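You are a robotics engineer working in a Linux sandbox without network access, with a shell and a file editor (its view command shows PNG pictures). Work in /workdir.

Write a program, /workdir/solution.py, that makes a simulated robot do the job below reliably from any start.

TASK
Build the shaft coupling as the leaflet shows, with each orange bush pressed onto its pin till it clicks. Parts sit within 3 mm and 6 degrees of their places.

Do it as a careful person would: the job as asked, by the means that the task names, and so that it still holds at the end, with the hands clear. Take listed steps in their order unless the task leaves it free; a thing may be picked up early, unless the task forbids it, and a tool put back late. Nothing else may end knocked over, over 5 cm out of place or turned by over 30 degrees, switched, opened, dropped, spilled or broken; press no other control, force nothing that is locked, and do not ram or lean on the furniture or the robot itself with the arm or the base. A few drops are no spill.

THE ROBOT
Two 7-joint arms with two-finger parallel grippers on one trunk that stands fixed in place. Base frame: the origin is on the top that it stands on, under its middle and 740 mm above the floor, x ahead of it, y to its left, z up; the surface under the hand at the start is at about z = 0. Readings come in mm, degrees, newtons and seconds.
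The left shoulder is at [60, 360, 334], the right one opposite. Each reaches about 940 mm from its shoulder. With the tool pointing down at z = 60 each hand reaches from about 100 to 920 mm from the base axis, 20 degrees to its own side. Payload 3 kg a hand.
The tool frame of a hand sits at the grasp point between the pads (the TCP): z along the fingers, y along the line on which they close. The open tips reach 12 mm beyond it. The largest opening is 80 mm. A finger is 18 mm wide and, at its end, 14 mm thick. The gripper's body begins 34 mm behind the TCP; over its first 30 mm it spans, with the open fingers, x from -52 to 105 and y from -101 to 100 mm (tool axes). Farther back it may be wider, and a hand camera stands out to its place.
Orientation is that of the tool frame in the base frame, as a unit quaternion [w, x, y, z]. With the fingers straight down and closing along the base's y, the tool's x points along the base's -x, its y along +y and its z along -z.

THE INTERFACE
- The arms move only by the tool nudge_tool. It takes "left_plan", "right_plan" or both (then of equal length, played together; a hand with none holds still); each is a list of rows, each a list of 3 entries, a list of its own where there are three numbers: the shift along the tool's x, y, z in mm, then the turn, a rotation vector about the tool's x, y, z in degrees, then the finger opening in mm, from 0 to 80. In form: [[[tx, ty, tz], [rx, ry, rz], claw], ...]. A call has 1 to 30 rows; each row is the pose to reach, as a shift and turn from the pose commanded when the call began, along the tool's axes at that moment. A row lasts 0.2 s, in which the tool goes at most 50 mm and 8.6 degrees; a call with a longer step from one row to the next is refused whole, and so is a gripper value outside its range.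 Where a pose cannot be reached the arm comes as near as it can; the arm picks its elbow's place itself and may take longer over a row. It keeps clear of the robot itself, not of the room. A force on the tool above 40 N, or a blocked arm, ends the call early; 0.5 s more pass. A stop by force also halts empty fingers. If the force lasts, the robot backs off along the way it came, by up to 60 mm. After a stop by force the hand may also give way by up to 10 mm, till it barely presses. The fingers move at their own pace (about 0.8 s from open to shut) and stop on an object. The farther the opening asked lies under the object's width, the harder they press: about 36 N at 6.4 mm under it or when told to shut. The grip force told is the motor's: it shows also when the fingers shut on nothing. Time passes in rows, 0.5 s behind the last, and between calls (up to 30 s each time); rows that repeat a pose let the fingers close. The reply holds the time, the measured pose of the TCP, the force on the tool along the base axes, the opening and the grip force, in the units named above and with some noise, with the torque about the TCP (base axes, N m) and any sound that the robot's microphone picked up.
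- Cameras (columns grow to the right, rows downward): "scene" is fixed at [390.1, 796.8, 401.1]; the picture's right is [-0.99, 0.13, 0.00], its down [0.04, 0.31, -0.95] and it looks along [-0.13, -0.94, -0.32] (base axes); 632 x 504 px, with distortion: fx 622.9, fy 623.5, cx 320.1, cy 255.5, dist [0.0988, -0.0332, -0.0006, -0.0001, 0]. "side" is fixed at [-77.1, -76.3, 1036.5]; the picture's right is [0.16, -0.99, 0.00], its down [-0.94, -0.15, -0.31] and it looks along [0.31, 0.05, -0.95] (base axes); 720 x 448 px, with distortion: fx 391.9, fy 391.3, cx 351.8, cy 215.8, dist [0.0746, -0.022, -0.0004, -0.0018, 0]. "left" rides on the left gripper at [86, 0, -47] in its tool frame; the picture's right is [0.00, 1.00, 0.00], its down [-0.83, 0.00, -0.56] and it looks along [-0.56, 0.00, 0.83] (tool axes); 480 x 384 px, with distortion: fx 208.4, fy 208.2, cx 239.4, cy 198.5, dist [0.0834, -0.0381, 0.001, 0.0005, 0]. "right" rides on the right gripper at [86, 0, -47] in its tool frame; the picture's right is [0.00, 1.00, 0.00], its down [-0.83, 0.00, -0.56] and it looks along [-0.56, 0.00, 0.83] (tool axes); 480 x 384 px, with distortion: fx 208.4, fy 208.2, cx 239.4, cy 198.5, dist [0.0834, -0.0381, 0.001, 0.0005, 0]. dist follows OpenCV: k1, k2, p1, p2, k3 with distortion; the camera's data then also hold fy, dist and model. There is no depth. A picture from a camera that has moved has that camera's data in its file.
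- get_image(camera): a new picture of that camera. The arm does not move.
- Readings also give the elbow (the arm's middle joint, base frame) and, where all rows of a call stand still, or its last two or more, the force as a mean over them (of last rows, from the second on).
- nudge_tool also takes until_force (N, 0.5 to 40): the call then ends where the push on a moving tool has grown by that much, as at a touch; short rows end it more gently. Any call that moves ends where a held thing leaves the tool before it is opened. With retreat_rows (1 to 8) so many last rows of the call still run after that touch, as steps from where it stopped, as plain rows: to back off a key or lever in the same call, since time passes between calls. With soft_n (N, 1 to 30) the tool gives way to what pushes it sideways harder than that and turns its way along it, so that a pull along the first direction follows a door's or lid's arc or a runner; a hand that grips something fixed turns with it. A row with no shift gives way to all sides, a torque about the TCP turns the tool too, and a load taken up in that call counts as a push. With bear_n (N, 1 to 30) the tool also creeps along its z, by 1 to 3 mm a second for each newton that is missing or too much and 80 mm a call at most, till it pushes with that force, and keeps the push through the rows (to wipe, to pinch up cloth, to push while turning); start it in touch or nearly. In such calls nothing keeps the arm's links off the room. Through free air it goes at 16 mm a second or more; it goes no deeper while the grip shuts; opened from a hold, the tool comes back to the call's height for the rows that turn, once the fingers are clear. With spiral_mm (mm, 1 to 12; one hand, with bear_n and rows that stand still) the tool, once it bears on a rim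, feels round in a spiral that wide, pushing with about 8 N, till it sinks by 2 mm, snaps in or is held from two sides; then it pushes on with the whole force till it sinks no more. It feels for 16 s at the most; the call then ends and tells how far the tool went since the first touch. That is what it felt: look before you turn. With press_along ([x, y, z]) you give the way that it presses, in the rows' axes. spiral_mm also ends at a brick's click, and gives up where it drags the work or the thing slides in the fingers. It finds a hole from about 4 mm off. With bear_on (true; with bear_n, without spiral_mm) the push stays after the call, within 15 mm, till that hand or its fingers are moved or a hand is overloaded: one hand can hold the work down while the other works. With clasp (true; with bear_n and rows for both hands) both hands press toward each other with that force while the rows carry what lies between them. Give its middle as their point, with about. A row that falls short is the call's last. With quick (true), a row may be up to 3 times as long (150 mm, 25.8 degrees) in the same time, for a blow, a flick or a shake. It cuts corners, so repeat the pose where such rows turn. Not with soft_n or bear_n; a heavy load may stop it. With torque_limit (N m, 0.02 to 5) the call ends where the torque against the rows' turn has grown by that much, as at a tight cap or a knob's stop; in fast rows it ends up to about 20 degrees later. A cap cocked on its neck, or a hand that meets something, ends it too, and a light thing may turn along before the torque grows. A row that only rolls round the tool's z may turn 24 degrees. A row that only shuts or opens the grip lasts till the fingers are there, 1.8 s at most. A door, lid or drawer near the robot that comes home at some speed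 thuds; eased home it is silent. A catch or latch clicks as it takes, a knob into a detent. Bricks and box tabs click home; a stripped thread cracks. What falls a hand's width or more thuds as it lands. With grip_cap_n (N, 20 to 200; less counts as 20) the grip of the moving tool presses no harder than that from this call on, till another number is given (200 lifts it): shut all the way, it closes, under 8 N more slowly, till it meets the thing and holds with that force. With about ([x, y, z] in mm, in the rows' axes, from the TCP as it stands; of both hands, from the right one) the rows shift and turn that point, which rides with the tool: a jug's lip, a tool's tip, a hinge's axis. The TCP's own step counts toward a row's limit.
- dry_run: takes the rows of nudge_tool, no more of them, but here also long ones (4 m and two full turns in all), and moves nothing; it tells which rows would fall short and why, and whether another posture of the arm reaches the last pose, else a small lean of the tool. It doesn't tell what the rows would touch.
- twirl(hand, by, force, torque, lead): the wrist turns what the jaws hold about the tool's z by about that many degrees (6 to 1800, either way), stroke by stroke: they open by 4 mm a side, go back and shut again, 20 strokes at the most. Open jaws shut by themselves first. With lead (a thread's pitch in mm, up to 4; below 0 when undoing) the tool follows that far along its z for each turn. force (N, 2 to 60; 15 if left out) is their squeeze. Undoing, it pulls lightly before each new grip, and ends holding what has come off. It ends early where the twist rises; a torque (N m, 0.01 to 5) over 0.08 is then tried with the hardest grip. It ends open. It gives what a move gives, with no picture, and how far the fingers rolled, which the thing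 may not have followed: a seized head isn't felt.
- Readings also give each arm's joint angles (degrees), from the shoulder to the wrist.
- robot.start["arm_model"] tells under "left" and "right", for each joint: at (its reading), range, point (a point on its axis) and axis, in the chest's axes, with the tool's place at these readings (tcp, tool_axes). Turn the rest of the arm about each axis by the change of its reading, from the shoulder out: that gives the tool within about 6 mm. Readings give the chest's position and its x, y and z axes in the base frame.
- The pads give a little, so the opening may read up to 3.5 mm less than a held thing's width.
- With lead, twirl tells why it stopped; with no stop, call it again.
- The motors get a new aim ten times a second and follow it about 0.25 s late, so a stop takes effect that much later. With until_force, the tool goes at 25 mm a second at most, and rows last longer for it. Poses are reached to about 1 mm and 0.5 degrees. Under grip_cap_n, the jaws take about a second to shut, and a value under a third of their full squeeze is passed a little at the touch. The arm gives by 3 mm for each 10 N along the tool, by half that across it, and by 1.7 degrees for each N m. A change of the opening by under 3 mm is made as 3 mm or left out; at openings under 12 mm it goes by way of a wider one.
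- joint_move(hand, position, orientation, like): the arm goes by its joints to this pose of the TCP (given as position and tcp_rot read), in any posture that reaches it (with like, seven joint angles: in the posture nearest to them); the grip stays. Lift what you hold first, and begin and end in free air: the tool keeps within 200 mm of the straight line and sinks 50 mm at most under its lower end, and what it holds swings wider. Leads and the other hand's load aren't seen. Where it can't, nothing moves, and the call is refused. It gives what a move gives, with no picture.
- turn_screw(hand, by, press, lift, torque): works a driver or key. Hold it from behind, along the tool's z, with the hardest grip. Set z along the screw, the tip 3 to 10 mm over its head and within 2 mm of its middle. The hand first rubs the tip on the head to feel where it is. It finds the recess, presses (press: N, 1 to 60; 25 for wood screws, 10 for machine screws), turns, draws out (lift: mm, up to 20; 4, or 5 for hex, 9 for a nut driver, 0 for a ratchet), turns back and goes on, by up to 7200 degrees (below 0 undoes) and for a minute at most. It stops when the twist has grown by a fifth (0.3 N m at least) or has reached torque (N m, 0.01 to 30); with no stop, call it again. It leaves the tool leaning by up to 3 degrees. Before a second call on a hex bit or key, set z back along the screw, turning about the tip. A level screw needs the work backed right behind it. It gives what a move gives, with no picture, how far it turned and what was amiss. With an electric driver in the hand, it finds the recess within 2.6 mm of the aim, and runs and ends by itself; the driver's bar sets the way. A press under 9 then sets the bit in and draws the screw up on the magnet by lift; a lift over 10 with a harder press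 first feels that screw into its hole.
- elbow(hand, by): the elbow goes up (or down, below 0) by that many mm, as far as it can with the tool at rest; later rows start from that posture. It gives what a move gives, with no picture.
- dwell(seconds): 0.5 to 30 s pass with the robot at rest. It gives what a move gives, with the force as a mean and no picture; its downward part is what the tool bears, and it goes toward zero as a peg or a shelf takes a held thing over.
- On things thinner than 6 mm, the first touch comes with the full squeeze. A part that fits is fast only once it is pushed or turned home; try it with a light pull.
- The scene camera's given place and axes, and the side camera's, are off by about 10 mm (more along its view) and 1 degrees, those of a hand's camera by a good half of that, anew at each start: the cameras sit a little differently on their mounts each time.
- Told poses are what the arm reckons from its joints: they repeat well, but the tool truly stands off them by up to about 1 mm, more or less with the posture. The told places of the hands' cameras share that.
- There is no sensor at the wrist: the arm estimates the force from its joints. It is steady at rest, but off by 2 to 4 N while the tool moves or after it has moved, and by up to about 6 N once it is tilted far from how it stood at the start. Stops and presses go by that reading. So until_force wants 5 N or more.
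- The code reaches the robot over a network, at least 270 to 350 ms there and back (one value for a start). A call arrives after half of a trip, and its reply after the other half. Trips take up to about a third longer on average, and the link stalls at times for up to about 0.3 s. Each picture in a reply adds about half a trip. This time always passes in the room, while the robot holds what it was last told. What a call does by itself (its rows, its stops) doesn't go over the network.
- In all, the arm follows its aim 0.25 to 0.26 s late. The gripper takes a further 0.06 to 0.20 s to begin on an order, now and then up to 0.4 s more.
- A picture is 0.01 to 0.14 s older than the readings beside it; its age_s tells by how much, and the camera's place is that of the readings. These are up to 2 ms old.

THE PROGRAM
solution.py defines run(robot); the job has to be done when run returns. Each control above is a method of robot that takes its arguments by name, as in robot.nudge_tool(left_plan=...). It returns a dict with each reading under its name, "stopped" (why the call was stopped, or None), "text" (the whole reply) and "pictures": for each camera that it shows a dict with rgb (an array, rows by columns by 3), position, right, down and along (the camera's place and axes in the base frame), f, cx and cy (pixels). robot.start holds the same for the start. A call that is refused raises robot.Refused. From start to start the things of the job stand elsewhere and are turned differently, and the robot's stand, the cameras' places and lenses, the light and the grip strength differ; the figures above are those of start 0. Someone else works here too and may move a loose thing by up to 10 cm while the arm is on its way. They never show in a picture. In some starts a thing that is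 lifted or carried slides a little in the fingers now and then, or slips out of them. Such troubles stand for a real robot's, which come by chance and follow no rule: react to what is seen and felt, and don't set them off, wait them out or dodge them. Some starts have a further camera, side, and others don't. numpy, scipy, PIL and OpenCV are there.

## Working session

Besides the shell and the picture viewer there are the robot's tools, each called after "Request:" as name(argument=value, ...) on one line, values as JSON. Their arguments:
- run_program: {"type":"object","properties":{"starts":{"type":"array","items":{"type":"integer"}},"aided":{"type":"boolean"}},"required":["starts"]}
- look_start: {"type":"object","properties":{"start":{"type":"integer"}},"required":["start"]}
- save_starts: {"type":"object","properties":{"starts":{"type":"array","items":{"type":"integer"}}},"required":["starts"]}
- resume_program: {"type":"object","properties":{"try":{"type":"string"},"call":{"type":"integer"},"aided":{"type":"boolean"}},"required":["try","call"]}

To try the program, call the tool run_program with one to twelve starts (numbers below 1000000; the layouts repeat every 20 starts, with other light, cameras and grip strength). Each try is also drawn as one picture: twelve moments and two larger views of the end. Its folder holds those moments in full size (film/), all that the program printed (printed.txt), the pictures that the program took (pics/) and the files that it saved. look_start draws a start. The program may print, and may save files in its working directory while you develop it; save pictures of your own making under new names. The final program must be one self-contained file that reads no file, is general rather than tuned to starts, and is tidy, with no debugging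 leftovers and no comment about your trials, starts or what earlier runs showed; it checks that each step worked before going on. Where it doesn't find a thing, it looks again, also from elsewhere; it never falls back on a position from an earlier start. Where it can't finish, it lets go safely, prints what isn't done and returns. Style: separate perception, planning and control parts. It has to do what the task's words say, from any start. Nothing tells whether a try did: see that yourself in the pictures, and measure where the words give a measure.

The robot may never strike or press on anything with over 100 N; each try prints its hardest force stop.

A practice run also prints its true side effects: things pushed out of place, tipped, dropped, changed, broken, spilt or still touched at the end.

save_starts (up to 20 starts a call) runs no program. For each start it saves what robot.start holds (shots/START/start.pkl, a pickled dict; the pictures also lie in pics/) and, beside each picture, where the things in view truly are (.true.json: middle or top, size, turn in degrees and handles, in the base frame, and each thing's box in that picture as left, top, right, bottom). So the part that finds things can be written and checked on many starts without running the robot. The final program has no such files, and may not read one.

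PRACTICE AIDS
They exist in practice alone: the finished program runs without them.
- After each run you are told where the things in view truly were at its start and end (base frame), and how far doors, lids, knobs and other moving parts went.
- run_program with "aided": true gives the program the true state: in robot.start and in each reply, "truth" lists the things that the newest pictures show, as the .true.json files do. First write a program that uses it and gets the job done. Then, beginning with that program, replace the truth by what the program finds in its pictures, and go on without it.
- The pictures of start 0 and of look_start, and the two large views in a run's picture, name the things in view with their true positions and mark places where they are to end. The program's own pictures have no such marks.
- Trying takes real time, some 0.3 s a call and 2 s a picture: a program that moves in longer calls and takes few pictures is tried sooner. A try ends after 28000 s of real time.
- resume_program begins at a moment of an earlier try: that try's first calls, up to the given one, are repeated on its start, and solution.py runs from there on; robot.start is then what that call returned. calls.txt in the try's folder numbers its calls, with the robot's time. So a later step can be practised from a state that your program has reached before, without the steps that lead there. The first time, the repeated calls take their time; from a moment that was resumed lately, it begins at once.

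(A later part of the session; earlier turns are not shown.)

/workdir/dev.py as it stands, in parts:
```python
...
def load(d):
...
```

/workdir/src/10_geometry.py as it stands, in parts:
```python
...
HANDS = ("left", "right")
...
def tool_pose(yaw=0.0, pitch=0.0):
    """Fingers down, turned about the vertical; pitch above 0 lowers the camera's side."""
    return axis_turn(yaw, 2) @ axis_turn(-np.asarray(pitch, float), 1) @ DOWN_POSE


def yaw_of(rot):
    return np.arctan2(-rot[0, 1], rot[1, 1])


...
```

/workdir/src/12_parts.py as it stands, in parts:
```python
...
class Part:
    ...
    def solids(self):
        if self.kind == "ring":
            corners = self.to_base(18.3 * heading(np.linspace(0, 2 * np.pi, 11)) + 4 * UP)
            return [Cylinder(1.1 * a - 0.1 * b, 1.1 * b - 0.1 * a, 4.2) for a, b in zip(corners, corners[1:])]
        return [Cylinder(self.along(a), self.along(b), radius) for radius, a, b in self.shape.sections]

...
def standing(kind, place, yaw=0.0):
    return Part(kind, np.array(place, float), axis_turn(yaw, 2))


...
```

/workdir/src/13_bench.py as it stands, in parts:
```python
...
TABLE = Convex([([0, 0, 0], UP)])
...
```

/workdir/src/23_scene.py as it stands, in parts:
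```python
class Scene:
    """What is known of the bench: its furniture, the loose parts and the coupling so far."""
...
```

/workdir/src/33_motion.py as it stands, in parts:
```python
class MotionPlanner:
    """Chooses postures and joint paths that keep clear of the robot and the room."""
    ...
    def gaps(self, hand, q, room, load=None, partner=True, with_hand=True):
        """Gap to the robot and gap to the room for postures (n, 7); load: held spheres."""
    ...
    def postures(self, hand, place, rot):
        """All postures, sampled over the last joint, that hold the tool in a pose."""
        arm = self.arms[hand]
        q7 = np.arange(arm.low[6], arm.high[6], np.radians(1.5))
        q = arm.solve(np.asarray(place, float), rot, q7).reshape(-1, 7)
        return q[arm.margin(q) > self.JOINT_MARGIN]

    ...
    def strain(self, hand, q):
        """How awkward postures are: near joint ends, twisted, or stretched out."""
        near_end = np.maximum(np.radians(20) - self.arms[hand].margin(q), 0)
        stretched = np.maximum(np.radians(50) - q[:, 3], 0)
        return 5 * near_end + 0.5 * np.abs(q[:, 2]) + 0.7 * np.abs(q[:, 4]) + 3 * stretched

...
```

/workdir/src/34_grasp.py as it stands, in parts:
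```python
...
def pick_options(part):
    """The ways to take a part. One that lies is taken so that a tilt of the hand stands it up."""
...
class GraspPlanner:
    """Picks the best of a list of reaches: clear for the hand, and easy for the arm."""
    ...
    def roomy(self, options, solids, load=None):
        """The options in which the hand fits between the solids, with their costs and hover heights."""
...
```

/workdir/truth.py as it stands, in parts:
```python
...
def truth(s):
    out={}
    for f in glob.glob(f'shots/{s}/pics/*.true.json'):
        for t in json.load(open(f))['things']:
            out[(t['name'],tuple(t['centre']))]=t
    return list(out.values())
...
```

```bash
cd /workdir; cat src/30_kin.py src/32_body.py src/33_motion.py src/34_grasp.py
```

```text
# =============================================================================
# Planning
# =============================================================================

class Kinematics:
    """Forward and closed-form inverse kinematics of one arm."""

    ELBOW = np.array([82.5, 0.0, 316.0])
    FOREARM = np.array([-82.5, 0.0, 384.0])
    TOOL = np.array([-88.0, 0.0, 207.0])

    def __init__(self, start, hand):
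        model = start["arm_model"][hand]
        self.shoulder = np.array(model["point"][0]) + np.array(start["chest position"]).round()
        mirror = np.sign(model["axis"][0][2])
        self.signs = np.array([mirror, 1, mirror, 1, mirror, 1, mirror])
        self.low, self.high = np.sort(np.radians(model["range"]) * self.signs[:, None], 1).T

    def from_reading(self, degrees):
        return np.radians(degrees) * self.signs

    def to_reading(self, q):
        return [float(a) for a in np.degrees(q * self.signs)]

    def frames(self, q):
        """(rotations, origins) of links 1 to 6 and of the tool, for postures (n, 7)."""
        rot, place, out = np.eye(3), np.tile(self.shoulder, (len(q), 1)), []
        for joint in range(7):
            step = {3: self.ELBOW, 4: self.FOREARM, 6: self.TOOL}.get(joint)
            if step is not None:
                place = place + rot @ step
            rot = rot @ axis_turn(q[:, joint], 1 if joint % 2 else 2)
            out.append((rot, place))
        return out

    def margin(self, q):
        """How far the joint nearest to its end is from it."""
        return np.minimum(q - self.low, self.high - q).min(-1)

    def solve(self, place, rot, q7):
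        """The four postures (n, 4, 7) for each pose and last joint angle; NaN where none."""
        rot6 = rot @ axis_turn(-q7, 2)
        reach = place - rot6 @ self.TOOL - self.shoulder
        upper, fore = np.linalg.norm(self.ELBOW), np.linalg.norm(self.FOREARM)
        kink = np.arctan2(self.ELBOW[0], self.ELBOW[2]) - np.arctan2(self.FOREARM[0], self.FOREARM[2])
        out = np.full((len(q7), 4, 7), np.nan)
        with np.errstate(invalid="ignore", divide="ignore"):
            q4 = kink + np.arccos(((reach ** 2).sum(-1) - upper ** 2 - fore ** 2) / (2 * upper * fore))
            in4 = axis_turn(-q4, 1) @ self.ELBOW + self.FOREARM
            in6 = np.einsum("nji,nj->ni", rot6, reach)
            first = np.arcsin(-in6[:, 1] / in4[:, 0])
            for k, q5 in enumerate((first, wrap(np.pi - first))):
                q6 = np.arctan2(in4[:, 0] * np.cos(q5), in4[:, 2]) - np.arctan2(in6[:, 0], in6[:, 2])
                q6 = wrap(q6 - np.pi / 2) + np.pi / 2
                rot3 = rot6 @ axis_turn(-q6, 1) @ axis_turn(-q5, 2) @ axis_turn(-q4, 1)
                for m, s in enumerate((1, -1)):
                    q1 = np.arctan2(s * rot3[:, 1, 2], s * rot3[:, 0, 2])
                    q2 = s * np.arccos(np.clip(rot3[:, 2, 2], -1, 1))
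                    q3 = np.arctan2(s * rot3[:, 2, 1], -s * rot3[:, 2, 0])
                    out[:, 2 * k + m] = np.stack([q1, q2, q3, q4, q5, q6, q7], -1)
        return out


def sphere_chain(a, b, radius, count):
    return [[*p, radius] for p in np.linspace(a, b, count)]


# Spheres (x, y, z, radius) that wrap each link, in the frames of Kinematics.frames.
LINK_SPHERES = {
    1: sphere_chain([0, -72, 0], [0, 72, 0], 58, 3) + sphere_chain([0, 0, 75], [0, 0, 235], 58, 4),
    2: sphere_chain([82, -52, 316], [82, 52, 316], 57, 3) + [[40, 0, 275, 55]],
    3: sphere_chain([-82, 0, 60], [-82, 0, 170], 57, 3) + [[-40, 0, 30, 55]],
    4: sphere_chain([0, -78, 0], [0, 78, 0], 50, 3) + sphere_chain([0, -75, -65], [0, -55, -165], 35, 3)
    + sphere_chain([0, 75, -65], [0, 55, -165], 35, 3),
    5: sphere_chain([-88, 0, -30], [-88, 0, 20], 50, 2) + [[-45, 0, 0, 50]],
    6: [[0, 0, -140, 48]] + [[x, y, -122, 30] for x in (-42, 42) for y in (-42, 42)]
    + sphere_chain([0, -78, -84], [0, 78, -84], 33, 5) + sphere_chain([0, -84, -54], [0, 84, -54], 26, 6)
    + [[90, 0, -55, 22], [55, 0, -70, 12], [-40, 0, -70, 24]]
    + [[0, y, z, 15] for y in (-48, 0, 48) for z in (-22, 0)],
}


class ArmShape:
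    """One arm as a set of spheres."""

    def __init__(self, kinematics):
        self.kinematics = kinematics
        self.local = {link: np.array(s, float) for link, s in LINK_SPHERES.items()}
        self.radii = np.concatenate([s[:, 3] for s in self.local.values()])
        self.links = np.concatenate([[link] * len(s) for link, s in self.local.items()])

    def centres(self, frames):
        return np.concatenate([frames[link][1][:, None] + s[:, :3] @ frames[link][0].transpose(0, 2, 1)
                               for link, s in self.local.items()], 1)


def sphere_gap(a, radii_a, b, radii_b):
    """Least gap between two sets of spheres, for each posture."""
    squares = (a ** 2).sum(-1)[:, :, None] + (b ** 2).sum(-1)[:, None] - 2 * a @ b.transpose(0, 2, 1)
    return (np.sqrt(np.maximum(squares, 0)) - radii_a[:, None] - radii_b).min((1, 2))


class MotionPlanner:
    """Chooses postures and joint paths that keep clear of the robot and the room."""

    JOINT_MARGIN = np.radians(4)
    ROBOT_GAP, ROOM_GAP = 12.0, 14.0
    JOINT_WEIGHTS = np.array([1.0, 1.0, 0.8, 0.8, 0.6, 0.6, 0.25])

    def __init__(self, start):
        self.arms = {hand: Kinematics(start, hand) for hand in HANDS}
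        self.shapes = {hand: ArmShape(self.arms[hand]) for hand in HANDS}
        self.bases = {hand: arm_base(self.arms[hand].shoulder) for hand in HANDS}
        self.fixed = MAST + self.bases["left"] + self.bases["right"]
        self.posture = {}
        self.random = np.random.default_rng(1)

    def tool(self, hand, q):
        rot, place = self.arms[hand].frames(q[None])[-1]
        return place[0], rot[0]

    def gaps(self, hand, q, room, load=None, partner=True, with_hand=True):
        """Gap to the robot and gap to the room for postures (n, 7); load: held spheres."""
        shape, other = self.shapes[hand], HANDS[hand == "left"]
        frames = self.arms[hand].frames(q)
        centres, radii, links = shape.centres(frames), shape.radii, shape.links
        if load is not None:
            held = frames[6][1][:, None] + load[:, :3] @ frames[6][0].transpose(0, 2, 1)
            centres = np.concatenate([centres, held], 1)
            radii, links = np.r_[radii, load[:, 3]], np.r_[links, [6] * len(load)]
        outer, upper = links >= 4, links == 1
        far = (links >= 3) & (with_hand | (links < 6))
        robot = np.minimum(clearance(MAST, centres[:, far | (links < 3)], radii[far | (links < 3)]),
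                           clearance(self.bases["left"] + self.bases["right"], centres[:, far], radii[far]))
        robot = np.minimum(robot, sphere_gap(centres[:, outer], radii[outer], centres[:, upper], radii[upper]))
        if partner:
            theirs = self.shapes[other].centres(self.arms[other].frames(self.posture[other][None]))
            robot = np.minimum(robot, sphere_gap(centres, radii, theirs, self.shapes[other].radii) - 15)
        moving = (links >= 2) & (with_hand | (links < 6))
        return robot, clearance(room, centres[:, moving], radii[moving])

    def postures(self, hand, place, rot):
        """All postures, sampled over the last joint, that hold the tool in a pose."""
        arm = self.arms[hand]
        q7 = np.arange(arm.low[6], arm.high[6], np.radians(1.5))
        q = arm.solve(np.asarray(place, float), rot, q7).reshape(-1, 7)
        return q[arm.margin(q) > self.JOINT_MARGIN]

    def follow(self, hand, q, place, rot):
        """For each posture, the nearest one that holds the tool in its nearby pose (NaN if none)."""
        arm = self.arms[hand]
        shifts = np.radians([0, -3, 3, -8, 8, -16, 16])
        q7 = (q[:, 6:] + shifts).ravel()
        options = arm.solve(place.repeat(len(shifts), 0), rot.repeat(len(shifts), 0), q7).reshape(len(q), -1, 7)
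        change = np.abs(options - q[:, None]).max(-1)
        change[~(arm.margin(options) > self.JOINT_MARGIN)] = np.inf
        best = change.argmin(1)
        out = options[np.arange(len(q)), best]
        out[change.min(1) > np.radians(35)] = np.nan
        return out

    def strain(self, hand, q):
        """How awkward postures are: near joint ends, twisted, or stretched out."""
        near_end = np.maximum(np.radians(20) - self.arms[hand].margin(q), 0)
        stretched = np.maximum(np.radians(50) - q[:, 3], 0)
        return 5 * near_end + 0.5 * np.abs(q[:, 2]) + 0.7 * np.abs(q[:, 4]) + 3 * stretched

    def travel(self, a, b):
        return np.linalg.norm((a - b) * self.JOINT_WEIGHTS, axis=-1)

    def is_free(self, hand, a, b, room, load, max_tilt):
        """Whether the straight joint move from a to b is clear and stays near its chord."""
        share = np.linspace(0, 1, int(np.abs(a - b).max() / np.radians(2.5)) + 4)[:, None]
        q = a + share * (b - a)
        rot, place = self.arms[hand].frames(q)[-1]
        tilt = np.arccos(np.clip(-rot[:, 2, 2], -1, 1))
        if (np.linalg.norm(place - place[0] - share * (place[-1] - place[0]), axis=1).max() > 130
                or place[:, 2].min() < min(place[0, 2], place[-1, 2]) - 30
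                or tilt.max() > max(tilt[0], tilt[-1]) + max_tilt):
            return False
        robot, free = self.gaps(hand, q, room, load)
        return (robot.min() >= min(self.ROBOT_GAP, robot[0] - 1, robot[-1] - 1)
                and free.min() >= min(self.ROOM_GAP, free[0] - 1, free[-1] - 1))

    def waypoints(self, hand, a, b, room, load):
        """Clear postures with the tool high up and near upright, spread between a and b."""
        arm, count = self.arms[hand], 1500
        q = a + self.random.uniform(-0.1, 1.1, (count, 1)) * (b - a) + self.random.normal(0, 0.3, (count, 7))
        rot, place = arm.frames(q)[-1]
        place[:, 2] = self.random.uniform(190, 380, count)
        upright = tool_pose(np.arctan2(-rot[:, 0, 1], rot[:, 1, 1]))
        options = arm.solve(place, upright, q[:, 6])
        change = np.nan_to_num(self.travel(options, q[:, None]), nan=np.inf)
        q = options[np.arange(count), change.argmin(1)]
        q = q[arm.margin(q) > self.JOINT_MARGIN][:250]
        if len(q) == 0:
            return q
        robot, free = self.gaps(hand, q, room, load)
        return q[(robot > self.ROBOT_GAP + 8) & (free > self.ROOM_GAP + 8)]

    def path(self, hand, goal, room, load=None, max_tilt=np.radians(25)):
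        """Postures to pass through on the way to the goal, or None: a lazy roadmap search."""
        start = self.posture[hand]
        if self.is_free(hand, start, goal, room, load, max_tilt):
            return [goal]
        nodes = np.vstack([start, goal, self.waypoints(hand, start, goal, room, load)])
        length = self.travel(nodes[:, None], nodes[None])
        cost = length + 0.3 * length ** 2 + 0.5
        cost[0, 1] = cost[1, 0] = np.inf
        checked = set()
        for _ in range(300):
            _, before = dijkstra(cost, indices=0, return_predecessors=True)
            if before[1] < 0:
                return None
            route = [1]
            while route[0] != 0:
                route.insert(0, before[route[0]])
            for i, j in zip(route, route[1:]):
                if (i, j) not in checked:
                    if not self.is_free(hand, nodes[i], nodes[j], room, load, max_tilt):
                        cost[i, j] = cost[j, i] = np.inf
                        break
                    checked.add((i, j))
            else:
                return list(nodes[route[1:]])
        return None



def finger_points(opening):
    """Points on the surface of both fingers, in the tool frame."""
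    points = [[x, y, 12] for x in np.linspace(-9, 9, 5) for y in np.linspace(0, 14, 4)]
    for z, thick, half in ((6, 14.6, 9.2), (0, 15.3, 9.4), (-7, 16, 9.5), (-15, 21, 10), (-24, 26, 11), (-33, 31, 11.5)):
        points += [[x, y, z] for x in (-half, half) for y in np.linspace(0, thick, 4)]
        points += [[x, y, z] for x in (-half / 2, 0, half / 2) for y in (0, thick)]
    points = np.array(points) + [0, opening / 2, 0]
    return np.vstack([points, points * [1, -1, 1]])


# Spheres that follow the gripper's body closely: palm, camera with its rod, rear box and wrist.
BODY_SPHERES = np.array(
    [[x, y, -45, 12] for x in (-11, 0, 11) for y in np.linspace(-90, 90, 15)]
    + sphere_chain([0, -70, -72], [0, 70, -72], 32, 7) + sphere_chain([90, -8, -52], [90, 8, -52], 18, 2)
    + sphere_chain([35, 0, -76], [70, 0, -62], 8, 4)
    + [[-40, y, z, 14] for y in (-33, -11, 11, 33) for z in (-48, -66)]
    + [[0, 0, -140, 48]] + [[x, y, -122, 30] for x in (-38, 38) for y in (-38, 38)], float)

# How far above a part's foot the fingers end when they hold it.
FINGER_FLOOR = {"ring": 2.5, "pin": 25.0, "bush": 4.5, "upper half": 26.0, "bar": 77.5}
LYING_BAR_FLOOR = 50.0


@dataclass
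class Reach:
    """A tool pose that is reached straight from above, for the sake of a part."""

    part: Part
    place: np.ndarray
    rot: np.ndarray
    opening: float
    cost: float
    top: float = 0.0
    hand: str = ""
    posture: np.ndarray = field(default=None, repr=False)

    @property
    def hover(self):
        return np.array([*self.place[:2], self.top])

    @property
    def held(self):
        return self.part.in_frame_of(self.place, self.rot)


def grip_floor(part):
    return LYING_BAR_FLOOR if part.kind == "bar" and not part.upright else FINGER_FLOOR[part.kind]


def grip_width(part):
    return max(2 * radius for radius, _, top in part.shape.sections[::-1] if top > grip_floor(part) + 1
               and (top - grip_floor(part) < 30))


def grip_place(part, rot):
    """Where the TCP stands to hold a part with the tool so turned."""
    corners = np.array([[x, 0, z] for x in (-9, 9) for z in (12, -7)]) @ rot.T
    place = part.along(grip_floor(part) - (corners @ part.axis).min())
    support = min(solid.centre[2] - solid.half * abs(solid.axis[2]) - solid.radius * np.hypot(*solid.axis[:2])
                  for solid in part.solids())
    return place + UP * max(0.0, support + 2.5 - place[2] - corners[:, 2].min())


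def load_spheres(held):
    """Spheres that wrap a held part, in the tool frame."""
    spheres = []
    for radius, low, high in held.shape.sections:
        if radius < 16:
            spheres += sphere_chain(held.along(low + radius / 2), held.along(high), radius + 1, int((high - low) / radius) + 2)
        else:
            size = max((high - low) / 2, 7)
            ring = (radius - size + 2) * heading(np.arange(12) * np.pi / 6) + (low + high) / 2 * UP
            spheres += [[*point, size + 1] for point in held.to_base(ring)]
    return np.array(spheres)


def pick_options(part):
    """The ways to take a part. One that lies is taken so that a tilt of the hand stands it up."""
    if part.upright:
        turns = [(part, frame_along(part.axis) @ tool_pose(yaw, np.radians(pitch)), abs(pitch) / 15)
                 for yaw in np.radians(np.arange(0, 360, 15)) for pitch in (0, -10, 10, -20, 20, -32)]
    else:
        ends = [part] + [part.moved(turn=rotvec_matrix(np.pi * UP))] * (part.kind == "bush")
        turns = [(end, tool_pose(np.arctan2(-end.axis[1], -end.axis[0]), np.radians(pitch)), (24 - pitch) / 15)
                 for end in ends for pitch in (24, 18, 10, 0, -10)]
    return [Reach(end, grip_place(end, rot), rot, grip_width(end) + spare, cost)
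            for end, rot, cost in turns for spare in (14, 7)]


def upright_turn(held, yaw):
    """How the tool is turned, at a yaw, for the held part to stand upright."""
    return tool_pose(yaw, np.arctan2(-held.axis[0], -held.axis[2]))


def set_down_options(held, targets, opening):
    """The ways to bring a held part to one of the target poses."""
    options = []
    for target in targets:
        yaws = yaw_about_z(target.rot) + np.radians(np.arange(0, 360, 15))
        if held.shape.holes:
            yaws = yaws[::4] - yaw_about_z(upright_turn(held, 0.0) @ held.rot)
        for yaw in yaws:
            rot = upright_turn(held, yaw)
            options.append(Reach(target, target.place - rot @ held.place, rot, opening, 0.0))
    return options


def press_options(bush):
    """The ways to set both fingertips on a seated bush, beside its pin."""
    return [Reach(bush, bush.along(bush.shape.height + 12), tool_pose(yaw), 12.0, 0.0)
            for yaw in np.radians(np.arange(0, 360, 15))]


def view_options(point, bearing, solids):
    """Poses from which the hand's camera looks down on a point from a little to one side."""
    options = []
    for lean, height in ((80, 270), (150, 260), (10, 300)):
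        eye = point * [1, 1, 0] + lean * heading(bearing) + height * UP
        blocked = shadowed(solids, eye, point[None] * [1, 1, 0] + 10 * UP, 10)[0]
        for yaw in np.radians(np.arange(0, 360, 30)):
            rot = tool_pose(yaw, np.radians(-25))
            place = eye - rot @ [86, 0, -47]
            hidden = shadowed(finger_solids(place, rot, 20), eye, point[None] * [1, 1, 0], 12)[0]
            options.append(Reach(None, place, rot, 20.0, abs(lean - 80) / 100 + 3 * blocked + 4 * hidden, place[2]))
    return options


class GraspPlanner:
    """Picks the best of a list of reaches: clear for the hand, and easy for the arm."""

    LEAST_GAP, AMPLE_GAP = 1.5, 8.0

    def __init__(self, motion):
        self.motion = motion

    def crowding(self, solids, points, radii):
        """Least gap of each set of points, and by how much all solids together come too near."""
        gaps = np.array([clearance([solid], points, radii, self.AMPLE_GAP) for solid in solids])
        return gaps.min(0), (1 - gaps / self.AMPLE_GAP).sum(0)

    def roomy(self, options, solids, load=None):
        """The options in which the hand fits between the solids, with their costs and hover heights."""
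        places, rots = np.array([o.place for o in options]), np.array([o.rot for o in options])
        rises = np.array([0, 12, 28, 50, 75])[:, None, None] * UP

        def swept(local):
            return (places[:, None, None] + (local @ rots.transpose(0, 2, 1))[:, None] + rises).reshape(len(options), -1, 3)

        shapes = {opening: finger_points(opening) for opening in {o.opening for o in options}}
        finger_gap, finger_cost = self.crowding(solids, swept(np.array([shapes[o.opening] for o in options])), 0.0)
        body_gap, body_cost = self.crowding(solids + [TABLE], swept(BODY_SPHERES[:, :3]), np.tile(BODY_SPHERES[:, 3] + 2, len(rises)))
        kept = []
        for index in np.flatnonzero(np.minimum(finger_gap, body_gap) > self.LEAST_GAP):
            option = options[index]
            spheres = np.vstack([LINK_SPHERES[6], load_spheres(option.held) if load is None else load])
            hang = (spheres[:, 3] - spheres[:, :3] @ option.rot[2]).max()
            option.top = max(ABOVE_PARTS.offsets[0] + self.motion.ROOM_GAP + hang + 4, option.place[2] + 40)
            option.cost += 1.5 * (finger_cost[index] + body_cost[index])
            kept.append(option)
        return kept

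    def ranked(self, hand, options, scene, load=None, partner=True):
        """Yields the options that the arm can reach, each with its posture at the top, the best first."""
        motion, entries = self.motion, []
        for index, option in enumerate(options):
            q = motion.postures(hand, option.hover, option.rot)
            cost = option.cost + motion.strain(hand, q) + 0.2 * motion.travel(q, motion.posture[hand])
            order = np.argsort(cost)
            _, distinct = np.unique(np.round(q[order] / 0.45), axis=0, return_index=True)
            entries += [(cost[i], index, q[i]) for i in order[distinct]]
        entries.sort(key=lambda entry: entry[0])
        room, things, done = scene.room(), [TABLE, WALL] + scene.solids()[len(scene.robot_solids):], set()
        for start in range(0, len(entries), 150):
            batch = [entry for entry in entries[start:start + 150] if entry[1] not in done]
            if not batch:
                continue
            cost, index, q = (np.array(column) for column in zip(*batch))
            robot, free = motion.gaps(hand, q, room, load, partner)
            good = (robot > motion.ROBOT_GAP) & (free > motion.ROOM_GAP)
            lower, rots = q, np.array([options[i].rot for i in index])
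            for share in (0.33, 0.67, 1.0):
                places = np.array([options[i].hover + share * (options[i].place - options[i].hover) for i in index])
                lower = motion.follow(hand, lower, places, rots)
                good &= np.isfinite(lower[:, 0])
                lower = np.where(good[:, None], lower, q)
                near, free = motion.gaps(hand, lower, things, None, partner, with_hand=False)
                good &= (near > motion.ROBOT_GAP - 4) & (free > motion.ROOM_GAP)
                robot = np.minimum(robot, near)
            cost = cost + np.maximum(45 - robot, 0) / 25 + np.maximum(motion.strain(hand, lower) - motion.strain(hand, q), 0)
            for k in np.flatnonzero(good)[np.argsort(cost[good])]:
                if index[k] not in done:
                    done.add(index[k])
                    yield replace(options[index[k]], hand=hand, posture=q[k], cost=cost[k])
```

```bash
cd /workdir; cat dev.py t10.py x4.py x_collect.py truth.py mont.py; ls shots | head -30; ls runs
```

```text
import pickle,sys,glob,time
for f in sorted(glob.glob('src/[0-3]*.py')): exec(compile(open(f).read(),f,'exec'))
from mont import mont
np.set_printoptions(precision=2,suppress=True,linewidth=200)
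def q2R(q): return Rotation.from_quat([q[1],q[2],q[3],q[0]]).as_matrix()
LOGS=['runs/008_start18','runs/009_start5']+['runs/010_start%d'%s for s in (2,3,9,10,12,13)]
def load(d):
    L=pickle.load(open(d+'/log.pkl','rb')); M={}; V=[]; T={}
    for l in L:
        h=l['cam']
        if h not in HANDS: continue
        p=np.array(l['state'][h+'_position'])
        if h not in M: M[h]=Mount(l['pic'],p,q2R(l['state'][h+'_tcp_rot']))
        v=View(l['pic'],M[h],p,l['state'][h+'_width']); v.tag=l['tag']; v.hand=h; v.rgb=l['pic']['rgb']; v.truth=l['truth']; V.append(v)
        for t in l['truth'] or []: T[(t['name'],tuple(t['centre']))]=t
    return V,M,list(T.values())
def classes(v):
    col=dict(mat=(40,70,40),dark=(255,0,255),orange=(0,90,255),brass=(0,255,255),steel=(230,230,230),blue=(255,80,0))
    return np.clip(sum(v.evidence[k][...,None]*np.array(c) for k,c in col.items()),0,255).astype(np.uint8)
def bgr(v): return v.rgb[...,::-1].copy()
def mask(v,solids):
    u=np.stack(np.meshgrid(np.arange(v.size[0]),np.arange(v.size[1])),-1).reshape(-1,2).astype(float)
    return shadowed(solids,v.eye,v.on_plane(u,0)).reshape(v.size[::-1])
def draw_mask(im,m,c=(0,0,255)):
    im[m&~ndimage.binary_erosion(m)]=c; return im
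def loadcal(d):
    V,M,T=load(d)
    for h,(o,t) in pickle.load(open(d+'/mount.pkl','rb')).items(): M[h].offset,M[h].turn=o,t
    return V,M,T
exec(open('dev.py').read())
from truth import truth
NAME={'ring':'brass','bush':'orange','upper half':'upper','bar':'line','pin':'drive'}
for s in map(int,sys.argv[1:]) if sys.argv[1:] else range(20):
    st=pickle.load(open(f'shots/{s}/start.pkl','rb')); mp=MotionPlanner(st); gp=GraspPlanner(mp); sc=Scene(mp.fixed); T=truth(s)
    for h,sg in (('left',1),('right',-1)):
        q=mp.postures(h,[260,sg*640,330],tool_pose(sg*np.radians(55))); mp.posture[h]=q[mp.strain(h,q).argmin()]
    lf=[t for t in T if t['name']=='leaflet'][0]; back=heading(np.radians(lf['yaw']+90)); side=np.cross(UP,back); foot=np.array([*lf['centre'][:2],0])-99*back
    sc.leaflet=Convex([(foot,195*UP-268*back),(foot+195*back,back),(268*UP,UP),(foot+212*side,side),(foot-212*side,-side)])
    sc.built=[standing('lower half',[2000,0,0])]
    for t in T:
        for k in NAME:
            if t['name'].startswith(NAME[k]): sc.loose.append(standing(k,[*t['centre'][:2],0]))
    t0=time.time(); out=''
    for k in STEPS:
        for p in [p for p in sc.loose if p.kind==k]:
            o=gp.roomy(pick_options(p),sc.solids()); r=[next(gp.ranked(h,o,sc),None) for h in HANDS]
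            b=min([x for x in r if x],key=lambda x:x.cost,default=None)
            if b is None or b.cost>3: out+=' | %s %s n=%d '%(k,p.place[:2].astype(int),len(o))+('NONE' if b is None else '%s %.1f tilt %.0f q %s'%(b.hand[0],b.cost,np.degrees(np.arccos(-b.rot[2,2])),np.degrees(b.posture).astype(int)))
        sc.loose=[p for p in sc.loose if p.kind!=k]
    print(s,'%.0fs'%(time.time()-t0),out,flush=True)
def run(robot):
    x=X(robot); rad=np.radians
    import builtins; pr=builtins.print; builtins.print=lambda *a,**k: pr(*a,**k) if not (len(a)>1 and str(a[1]) in ('jm','go')) else None
    for h in HANDS:
        p,R=x.pose(h); x.go(h,[min(p[0],520),p[1],max(p[2],345)],w=12,hold=2)
    SG=dict(left=1,right=-1)
    def park(h): x.jm(h,[260,SG[h]*640,330],tool_pose(SG[h]*rad(55)))
    first='left' if x.pose('right')[0][1]+x.pose('left')[0][1]<0 else 'right'
    second=HANDS[first=='left']
    park(second)
    T=None
    for h in (first,second):
        s=SG[h]
        for px,py,yaw in ((420,420,0),(280,400,0),(170,160,-60),(260,40,-30),(420,170,0)):
            if x.jm(h,[px,s*py,230],tool_pose(s*rad(yaw),rad(-30))):
                r=x.shot(h,'survey')
                for t in r['truth']:
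                    if t['name'].startswith('lower'): T=np.array(t['centre'])
        if T is None: T=np.array([310,0,0])
        base=np.arctan2(T[1]-s*360,T[0]-60)
        if x.jm(h,[T[0],T[1],190],tool_pose(base*.6)):
            x.shot(h,'cal')
            q7=np.degrees(x.P.posture[h][6]); yaw0=yaw_of(x.pose(h)[1])
            mid=np.degrees(x.P.arms[h].low[6]+x.P.arms[h].high[6])/2
            for d in (-100,0,100):
                x.go(h,[T[0],T[1],125],tool_pose(yaw0-rad(mid*.4+d-q7)),w=12,hold=1); x.shot(h,'cal')
            x.go(h,[T[0],T[1],200],w=12)
        park(h)
    save(); builtins.print=pr
import pickle,time
LOG=[]
def q2R(q): return Rotation.from_quat([q[1],q[2],q[3],q[0]]).as_matrix()
def R2q(R):
    q=Rotation.from_matrix(R).as_quat(); return [float(q[3]),float(q[0]),float(q[1]),float(q[2])]
def extra(r):
    return [l for l in r['text'].split('\n') if not l.startswith(('time_s','left_','right_','chest','left joints','right joints'))]
ROOM=[Box([300,0],[2000,3000],(-100,110)),Convex([([400,0,0],[-1,0,0.6]),([0,0,268],UP)]),Convex([([740,0,0],[-1,0,0])])]
class X:
    def __init__(s,robot):
        s.r=robot; s.P=MotionPlanner(robot.start); s.upd(robot.start)
    def upd(s,r):
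        s.last=r
        for h in HANDS: s.P.posture[h]=s.P.arms[h].from_reading(r[h+'_joint angles'])
    def pose(s,h): return np.array(s.last[h+'_position']),q2R(s.last[h+'_tcp_rot'])
    def go(s,h,p=None,R=None,w=80,step=45,astep=8,hold=0,**kw):
        p0,R0=s.pose(h); p=p0 if p is None else np.array(p,float); R=R0 if R is None else R
        d=R0.T@(p-p0); rv=np.degrees(matrix_rotvec(R0.T@R))
        n=int(max(1,np.ceil(np.linalg.norm(d)/step),np.ceil(np.linalg.norm(rv)/astep)))
        rows=[[list(map(float,d*k/n)),list(map(float,rv*k/n)),float(w)] for k in range(1,n+1)]
        rows+=[rows[-1]]*hold
        r=s.r.nudge_tool(**{h+'_plan':rows},**kw); s.upd(r)
        print(h[0],'go',np.round(p,1),'->',r[h+'_position'],'F',r[h+'_wrist_force'],'w',r[h+'_width'],r[h+'_gripper_force'],'t',r['time_s'],r['stopped'] or '',extra(r))
        return r
    def jm(s,h,p,R,room=ROOM):
        t=time.time()
        Q,c=s.P.ranked(h,p,R,room)
        if not len(Q): print('no posture',h,p); return False
        path=s.P.path(h,Q[0],room)
        if path is None: print('no path',h,p); return False
        t=time.time()-t
        for q in path:
            pp,RR=s.P.tool(h,q); t0=s.last['time_s']; q0=s.P.posture[h]
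            try: r=s.r.joint_move(hand=h,position=[float(v) for v in pp],orientation=R2q(RR),like=s.P.arms[h].to_reading(q))
            except s.r.Refused as e: print('REFUSED',h,pp,e); return False
            s.upd(r)
            print(h[0],'jm',np.round(pp),'err',np.round(np.array(r[h+'_position'])-pp,1),'q',np.round(np.degrees(q)).astype(int),'qerr %.1f dq %.0f dt %.1f plan %.2f'%(np.degrees(np.abs(q-s.P.posture[h]).max()),np.degrees(np.abs(q-q0).max()),r['time_s']-t0,t),r['stopped'] or '',extra(r))
        return True
    def shot(s,c,tag=''):
        r=s.r.get_image(camera=c); LOG.append(dict(cam=c,tag=tag,pic=r['pictures'][c],state={k:v for k,v in s.last.items() if k!='pictures'},truth=r.get('truth')))
        return r
def save(): pickle.dump(LOG,open('log.pkl','wb'))
import json,glob,numpy as np
def truth(s):
    out={}
    for f in glob.glob(f'shots/{s}/pics/*.true.json'):
        for t in json.load(open(f))['things']:
            out[(t['name'],tuple(t['centre']))]=t
    return list(out.values())
if __name__=='__main__':
    for s in range(20):
        T=truth(s)
        print('==',s)
        for n in sorted(set(t['name'] for t in T)):
            print('  ',n[:12],[tuple(int(v) for v in t['centre'])+((t['tilt'],) if t['tilt'] else ())+((int(t['yaw']),) if n in('leaflet',) else ()) for t in T if t['name']==n])
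import cv2,sys,numpy as np,os
def mont(files,out,cols=3,scale=1.0,crop=None):
    ims=[]
    for f in files:
        im=cv2.imread(f) if isinstance(f,str) else f
        if crop: im=im[crop[1]:crop[3],crop[0]:crop[2]]
        im=cv2.resize(im,None,fx=scale,fy=scale,interpolation=cv2.INTER_CUBIC)
        if isinstance(f,str): cv2.putText(im,os.path.basename(f)[:-4],(3,14),0,0.5,(0,255,255),1)
        ims.append(im)
    h=max(i.shape[0] for i in ims); w=max(i.shape[1] for i in ims)
    ims=[cv2.copyMakeBorder(i,0,h-i.shape[0],0,w-i.shape[1],0) for i in ims]
    while len(ims)%cols: ims.append(np.zeros_like(ims[0]))
    cv2.imwrite(out,np.vstack([np.hstack(ims[i:i+cols]) for i in range(0,len(ims),cols)]))
if __name__=='__main__':
    mont(sys.argv[4:],sys.argv[1],int(sys.argv[2]),float(sys.argv[3]))
0
1
10
11
12
13
14
15
16
17
18
19
2
3
4
5
6
7
8
9
002_start0
003_start0
004_start0
005_start0
006_start1
007_start10
007_start12
007_start13
007_start15
007_start18
007_start2
007_start3
007_start5
007_start6
007_start9
008_start18
009_start5
010_start10
010_start12
010_start13
010_start2
010_start3
010_start9
011_start20
```

View /workdir/start0/pics/000_side.png

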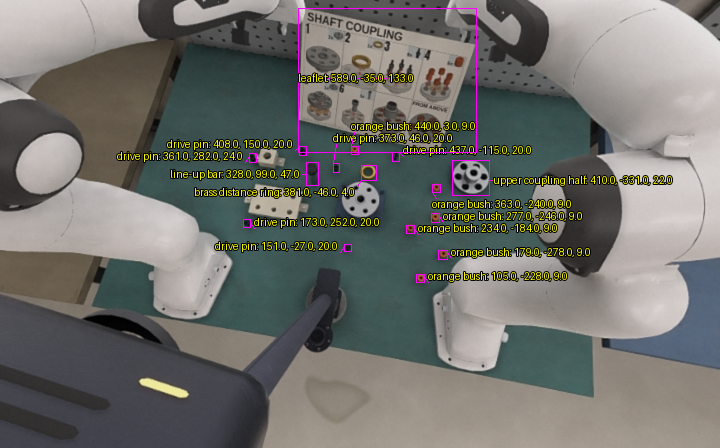

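View /workdir/start0/pics/000_scene.png

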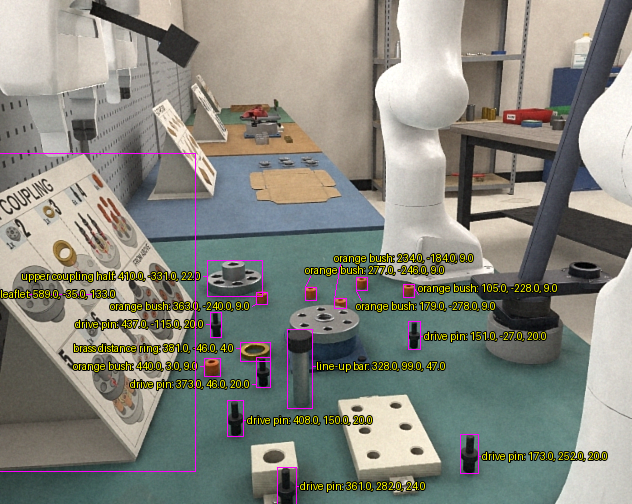

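```bash
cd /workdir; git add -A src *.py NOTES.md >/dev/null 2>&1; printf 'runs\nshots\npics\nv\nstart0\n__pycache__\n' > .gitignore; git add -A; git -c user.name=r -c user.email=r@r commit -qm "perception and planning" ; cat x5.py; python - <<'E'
from truth import *
for s in range(20):
    T=truth(s)
    o=''
    for t in T:
        x,y,z=t['centre']
        if np.hypot(x-60,abs(y)-360)<190 or np.hypot(x,y)<170: o+=' %s(%d,%d)'%(t['name'][:6],x,y)
    print(s,o)
E
```

```text
def run(robot):
    x=X(robot); rad=np.radians
    import builtins; pr=builtins.print; builtins.print=lambda *a,**k: pr(*a,**k) if not (len(a)>1 and str(a[1]) in ('jm','go')) else None
    for h in HANDS:
        p,R=x.pose(h); x.go(h,[min(p[0],520),p[1],max(p[2],345)],w=30,hold=2)
    x.jm('left',[260,640,330],tool_pose(rad(55)))
    h='right'; x.jm(h,[330,-120,200],tool_pose(0))
    S={'p':x.pose(h)[0].round(),'R':tool_pose(0),'w':30}
    def go(p=None,yaw=None,w=None,step=45,hold=0,say='',**kw):
        p0,R0=S['p'],S['R']; p=p0 if p is None else np.array(p,float); R=R0 if yaw is None else tool_pose(rad(yaw)); w=S['w'] if w is None else w
        d=R0.T@(p-p0); rv=np.degrees(matrix_rotvec(R0.T@R)); n=int(max(1,np.ceil(np.linalg.norm(d)/step),np.ceil(np.linalg.norm(rv)/8)))
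        rows=[[list(map(float,d*k/n)),list(map(float,rv*k/n)),float(w)] for k in range(1,n+1)]; rows+=[rows[-1]]*hold
        r=robot.nudge_tool(right_plan=rows,**kw); x.upd(r); S.update(p=p,R=R,w=w)
        if r['stopped'] or kw: S['p']=x.pose(h)[0]
        if say or r['stopped']: pr(say,r['right_position'],'F',r['right_wrist_force'],'w',r['right_width'],r['right_gripper_force'],r['stopped'] or '',extra(r))
        return r
    def shot(tag,name=None):
        r=x.shot(h,tag)
        if name: pr('  ',tag,[(t['centre'],t['tilt']) for t in r['truth'] if t['name'].startswith(name) and np.hypot(*(np.array(t['centre'][:2])-S['p'][:2]))<25])
    def pick(name,xy,z,w,yaw=0,top=135):
        go([*xy,top],yaw,w,hold=1); shot('hover '+name); go([*xy,z],step=25,hold=1); shot('at '+name); go(w=0,hold=4,say='grip '+name); shot('shut '+name); go([*xy,top],step=25,hold=1,say='up'); shot('up '+name,name)
    def down(xy,z0,z1,name,yaw,step,w,top=135):
        go([*xy,top],yaw,hold=1); go([*xy,z0],step=25,hold=1,say='over'); shot('over '+name,name); z=z0
        while z>z1:
            z-=step; r=go([*xy,z],step=1.5,hold=3,say='  dn')
            if r['right_wrist_force'][2]>(28 if name=='orange' else 9) or r['stopped']: break
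        shot('in '+name,name); go(w=w,hold=4,say='open'); go([*xy,top],step=25,hold=1); shot('done '+name,name)
    C=np.array([280,-40.])
    pick('brass',(381,-46),14,60); down(C,72,62,'brass',0,2,52)
    for xy,a in (((437,-115),-30),((373,46),30)):
        pick('drive',xy,37,26); down(C+34.5*heading(rad(a))[:2],93,64,'drive',a,4,16)
    for xy,a in (((363,-240),-30),((440,3),30)):
        pick('orange',xy,20,36); down(C+34.5*heading(rad(a))[:2],95,68,'orange',a-90*np.sign(a),2.5,26)
    r=x.shot(h,'x'); U=[t for t in robot.start['truth'] if t['name'].startswith('upper')][0]; pr(U)
    pick('upper',(410,-331),42,62,0,190); down(C,120,96,'upper',wrap(-90-U['yaw'],60),4,55,190)
    pick('line',(328,99),90,50,0,215); down(C,198,100,'line',0,12,45,215)
    save(); builtins.print=pr
0  drive (151,-27) drive (173,252) orange(105,-228) orange(179,-278)
1  orange(136,41)
2  drive (122,-63) upper (202,-448) orange(191,-326)
3  drive (214,370) drive (138,194) drive (87,36) orange(130,-26) orange(165,-330)
4  brass (119,-10) line-u(127,77) orange(93,-222) orange(37,-129)
5  orange(244,-348)
6  drive (60,172) orange(149,50)
7  drive (170,266) orange(75,-146)
8  drive (197,229) orange(62,-185)
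9  line-u(145,30) orange(228,-280)
10  orange(118,-238) orange(185,-492)
11 
12 
13  drive (159,-47) line-u(101,39) orange(153,-224)
14  drive (154,56) drive (45,125) orange(203,-238) orange(121,-58)
15  orange(148,-203) orange(83,-68)
16  brass (136,230) orange(108,-246)
17  brass (170,243) drive (243,359) orange(161,-212)
18  brass (131,242)
19  drive (204,278) drive (133,-50) orange(233,-372)bash: git: command not found
bash: git: command not found
```

```bash
cd /workdir; mkdir -p bak; cp -r src bak/src_$(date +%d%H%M); cat > t11.py <<'E'
exec(open('dev.py').read())
st=pickle.load(open(f'shots/3/start.pkl','rb')); mp=MotionPlanner(st); gp=GraspPlanner(mp); sc=Scene(mp.fixed)
for h,sg in (('left',1),('right',-1)):
    q=mp.postures(h,[260,sg*640,330],tool_pose(sg*np.radians(55))); mp.posture[h]=q[mp.strain(h,q).argmin()]
    print(h,np.degrees(mp.posture[h]), np.degrees(mp.arms[h].low),np.degrees(mp.arms[h].high))
sc.built=[standing('lower half',[2000,0,0])]
for k,xy in (('pin',(173,252)),('bush',(191,-326)),('upper half',(202,-448)),('bush',(165,-330))):
    p=standing(k,[*xy,0]); sc.loose=[p]
    O=gp.roomy(pick_options(p),sc.solids()); print(k,xy,len(O))
    for h in HANDS:
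        rows=[]
        for o in O:
            for where in (o.place,o.hover):
                q=mp.postures(h,where,o.rot)
                if not len(q): rows.append((np.nan,np.nan)); continue
                a,_=mp.gaps(h,q,[TABLE],None,False,with_hand=where is not o.place); b,_=mp.gaps(h,q,[TABLE],None,True,with_hand=where is not o.place)
                rows.append((a.max(),b.max()))
        rows=np.array(rows).reshape(-1,4)
        best=np.nan_to_num(rows,nan=-999).min(1).argsort()[::-1][:3]
        print(' ',h,'reachable',np.isfinite(rows).all(1).sum(),[(rows[i].round().tolist(),int(np.degrees(yaw_of(O[i].rot))),int(np.degrees(np.arccos(-O[i].rot[2,2]))),int(O[i].top)) for i in best])
E
python t11.py
```

```text
left [ 54.53 -36.94  -0.06 153.68  -0.04  63.25  -0.5 ] [-164.  -99. -164.    6. -164.  -33. -119.] [164.  99. 164. 174. 164. 179. 209.]
right [-53.6  -36.94  -0.8  153.68  -0.54  63.25   1.  ] [-164.  -99. -164.    6. -164.  -33. -209.] [164.  99. 164. 174. 164. 179. 119.]
pin (173, 252) 110
  left reachable 6 [([0.0, 0.0, 6.0, 6.0], -45, 32, 157), ([0.0, 0.0, 6.0, 6.0], -45, 32, 157), ([-2.0, -2.0, 5.0, 5.0], -59, 32, 157)]
  right reachable 110 [([80.0, 80.0, 40.0, 5.0], -90, 32, 157), ([80.0, 80.0, 40.0, 5.0], -90, 32, 157), ([80.0, 80.0, 29.0, 3.0], -14, 32, 157)]
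bush (191, -326) 36
  left reachable 36 [([80.0, 33.0, 9.0, 9.0], -14, 32, 139), ([80.0, 33.0, 9.0, 9.0], -14, 32, 139), ([80.0, 36.0, 32.0, 3.0], 180, 19, 138)]
  right reachable 0 [([80.0, 80.0, nan, nan], -14, 32, 139), ([80.0, 80.0, nan, nan], -14, 32, 139), ([80.0, 80.0, nan, nan], -30, 32, 139)]
upper half (202, -448) 152
  left reachable 20 [([37.0, 5.0, 33.0, -24.0], 29, 32, 155), ([37.0, 5.0, 33.0, -24.0], 29, 32, 155), ([13.0, -6.0, 11.0, -46.0], 45, 32, 155)]
  right reachable 12 [([10.0, 10.0, 17.0, 17.0], -30, 32, 155), ([10.0, 10.0, 17.0, 17.0], -30, 32, 155), ([7.0, 7.0, 16.0, 16.0], -14, 32, 155)]
bush (165, -330) 6
  left reachable 6 [([56.0, 27.0, 6.0, -15.0], 180, 19, 138), ([56.0, 27.0, 6.0, -15.0], 180, 19, 138), ([57.0, 33.0, 6.0, -21.0], -165, 19, 138)]
  right reachable 0 [([56.0, 56.0, nan, nan], -149, 19, 138), ([56.0, 56.0, nan, nan], -149, 19, 138), ([57.0, 57.0, nan, nan], -165, 19, 138)]
```

```bash
cd /workdir; df -h /workdir | tail -1; ls runs/011_start20 runs/011_start20/pics | head -24; cat runs/011_start20/pics/$(ls runs/011_start20/pics | grep json | head -1); echo; grep -h -o "\[[^][]*'[^][]*\]" runs/*/printed.txt | sed 's/[0-9.]\+/N/g' | sort | uniq -c | sort -rn | head -20; head -c 600 runs/011_start20/calls.txt; python - <<'E'
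from truth import *
for t in truth(5):
    if t['name'][:5] in('brass','drive'): print(t['name'],t['centre'])
print(truth(5)[0])
E
```

```text
/dev/vda        252G  1.9G   80G   3% /
runs/011_start20:
calls.txt
film
film.png
log.pkl
mount.pkl
pics
printed.txt
solution.py

runs/011_start20/pics:
000_left.json
000_left.png
000_right.json
000_right.png
000_scene.json
000_scene.png
000_side.json
000_side.png
007_right.json
007_right.png
010_right.json
010_right.png
012_right.json
{"position": [562.9, 169.6, 368.3], "right": [-0.0004, 1.0, 0.0001], "down": [0.8273, 0.0002, 0.5618], "along": [0.5618, 0.0003, -0.8273], "f": 208.4, "cx": 239.4, "cy": 198.5, "fy": 208.2, "dist": [0.0834, -0.0381, 0.001, 0.0005, 0], "model": "radial", "age_s": 0.041}
     36 ['stops so far: N, the hardest at N N']
     14 ['right']
     10 [h+'_wrist_force']
     10 [h+'_width']
     10 [h+'_position']
     10 [h+'_gripper_force']
     10 ['time_s']
     10 ['stopped']
      4 ['stops so far: N, the hardest at N N', "stopped in row N (right hand): the force on the tool changed by as much as was asked; the commanded pose now lies on the row's line, as far along as the tool got"]
      3 ['right hand out of reach, approached as far as the arm can: row N (row N: joint N at its end (N is at the shoulder); short by N mm and N degrees)']
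      3 ['left']
      2 ['stops so far: N, the hardest at N N', 'stopped in row N (right hand): the force on the tool passed its limit at N N (the readings are from after the stop); the commanded pose is now the measured one']
      1 ['stops so far: N, the hardest at N N', 'stopped in row N (right hand): the held thing left the tool; the commanded pose is now the measured one']
      1 ['stopped', 'text', 'time_s', 'left_position', 'left_tcp_rot', 'left_wrist_force', 'left_torque', 'left_width', 'left_gripper_force', 'left_joint angles', 'left_elbow', 'right_position', 'right_tcp_rot', 'right_wrist_force', 'right_torque', 'right_width', 'right_gripper_force', 'right_joint angles', 'right_elbow', "right joints allow a turn about the tool's z of", 'chest position', 'chest axes', 'truth', 'pictures']
      1 ['stopped', 'text', 'taken', 'truth', 'pictures']
      1 ['side']
      1 ['scene']
      1 ['heard: thud', 'stops so far: N, the hardest at N N']
      1 ['heard: snap']
      1 ['Refused', 'start']
1 1.7 s nudge_tool
2 3.4 s nudge_tool
3 6.4 s joint_move
4 8.6 s joint_move
5 10.2 s nudge_tool
6 10.6 s get_image
7 12.9 s nudge_tool
8 13.2 s get_image
9 15.7 s nudge_tool
10 16.0 s get_image
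11 18.4 s nudge_tool
12 18.7 s get_image
13 20.6 s nudge_tool
14 22.2 s nudge_tool
15 22.6 s get_image
16 24.7 s nudge_tool
17 26.6 s nudge_tool
18 28.4 s nudge_tool
19 30.3 s nudge_tool
20 32.2 s nudge_tool
21 32.6 s get_image
22 35.5 s nudge_tool
23 37.1 s nudge_tool
24 37.5 s get_image
25 39.6 s nudge_tool
26 39.9 s get_image
27 42.0 s nudge_tool
28 42.4 s get_image
29 44.9 s nudge_tool
30 45.2 s getbrass distance ring [342.0, 408.0, 4.0]
drive pin [429.0, 133.0, 20.0]
drive pin [335.0, 406.0, 20.0]
drive pin [339.0, -122.0, 20.0]
drive pin [229.0, 125.0, 20.0]
drive pin [431.0, 375.0, 20.0]
drive pin [472.0, 197.0, 20.0]
{'name': 'brass distance ring', 'centre': [342.0, 408.0, 4.0], 'size': [42.0, 42.0, 8.0], 'yaw': -78.0, 'tilt': 0, 'foot_top_z': [0.0, 8.0]}
```

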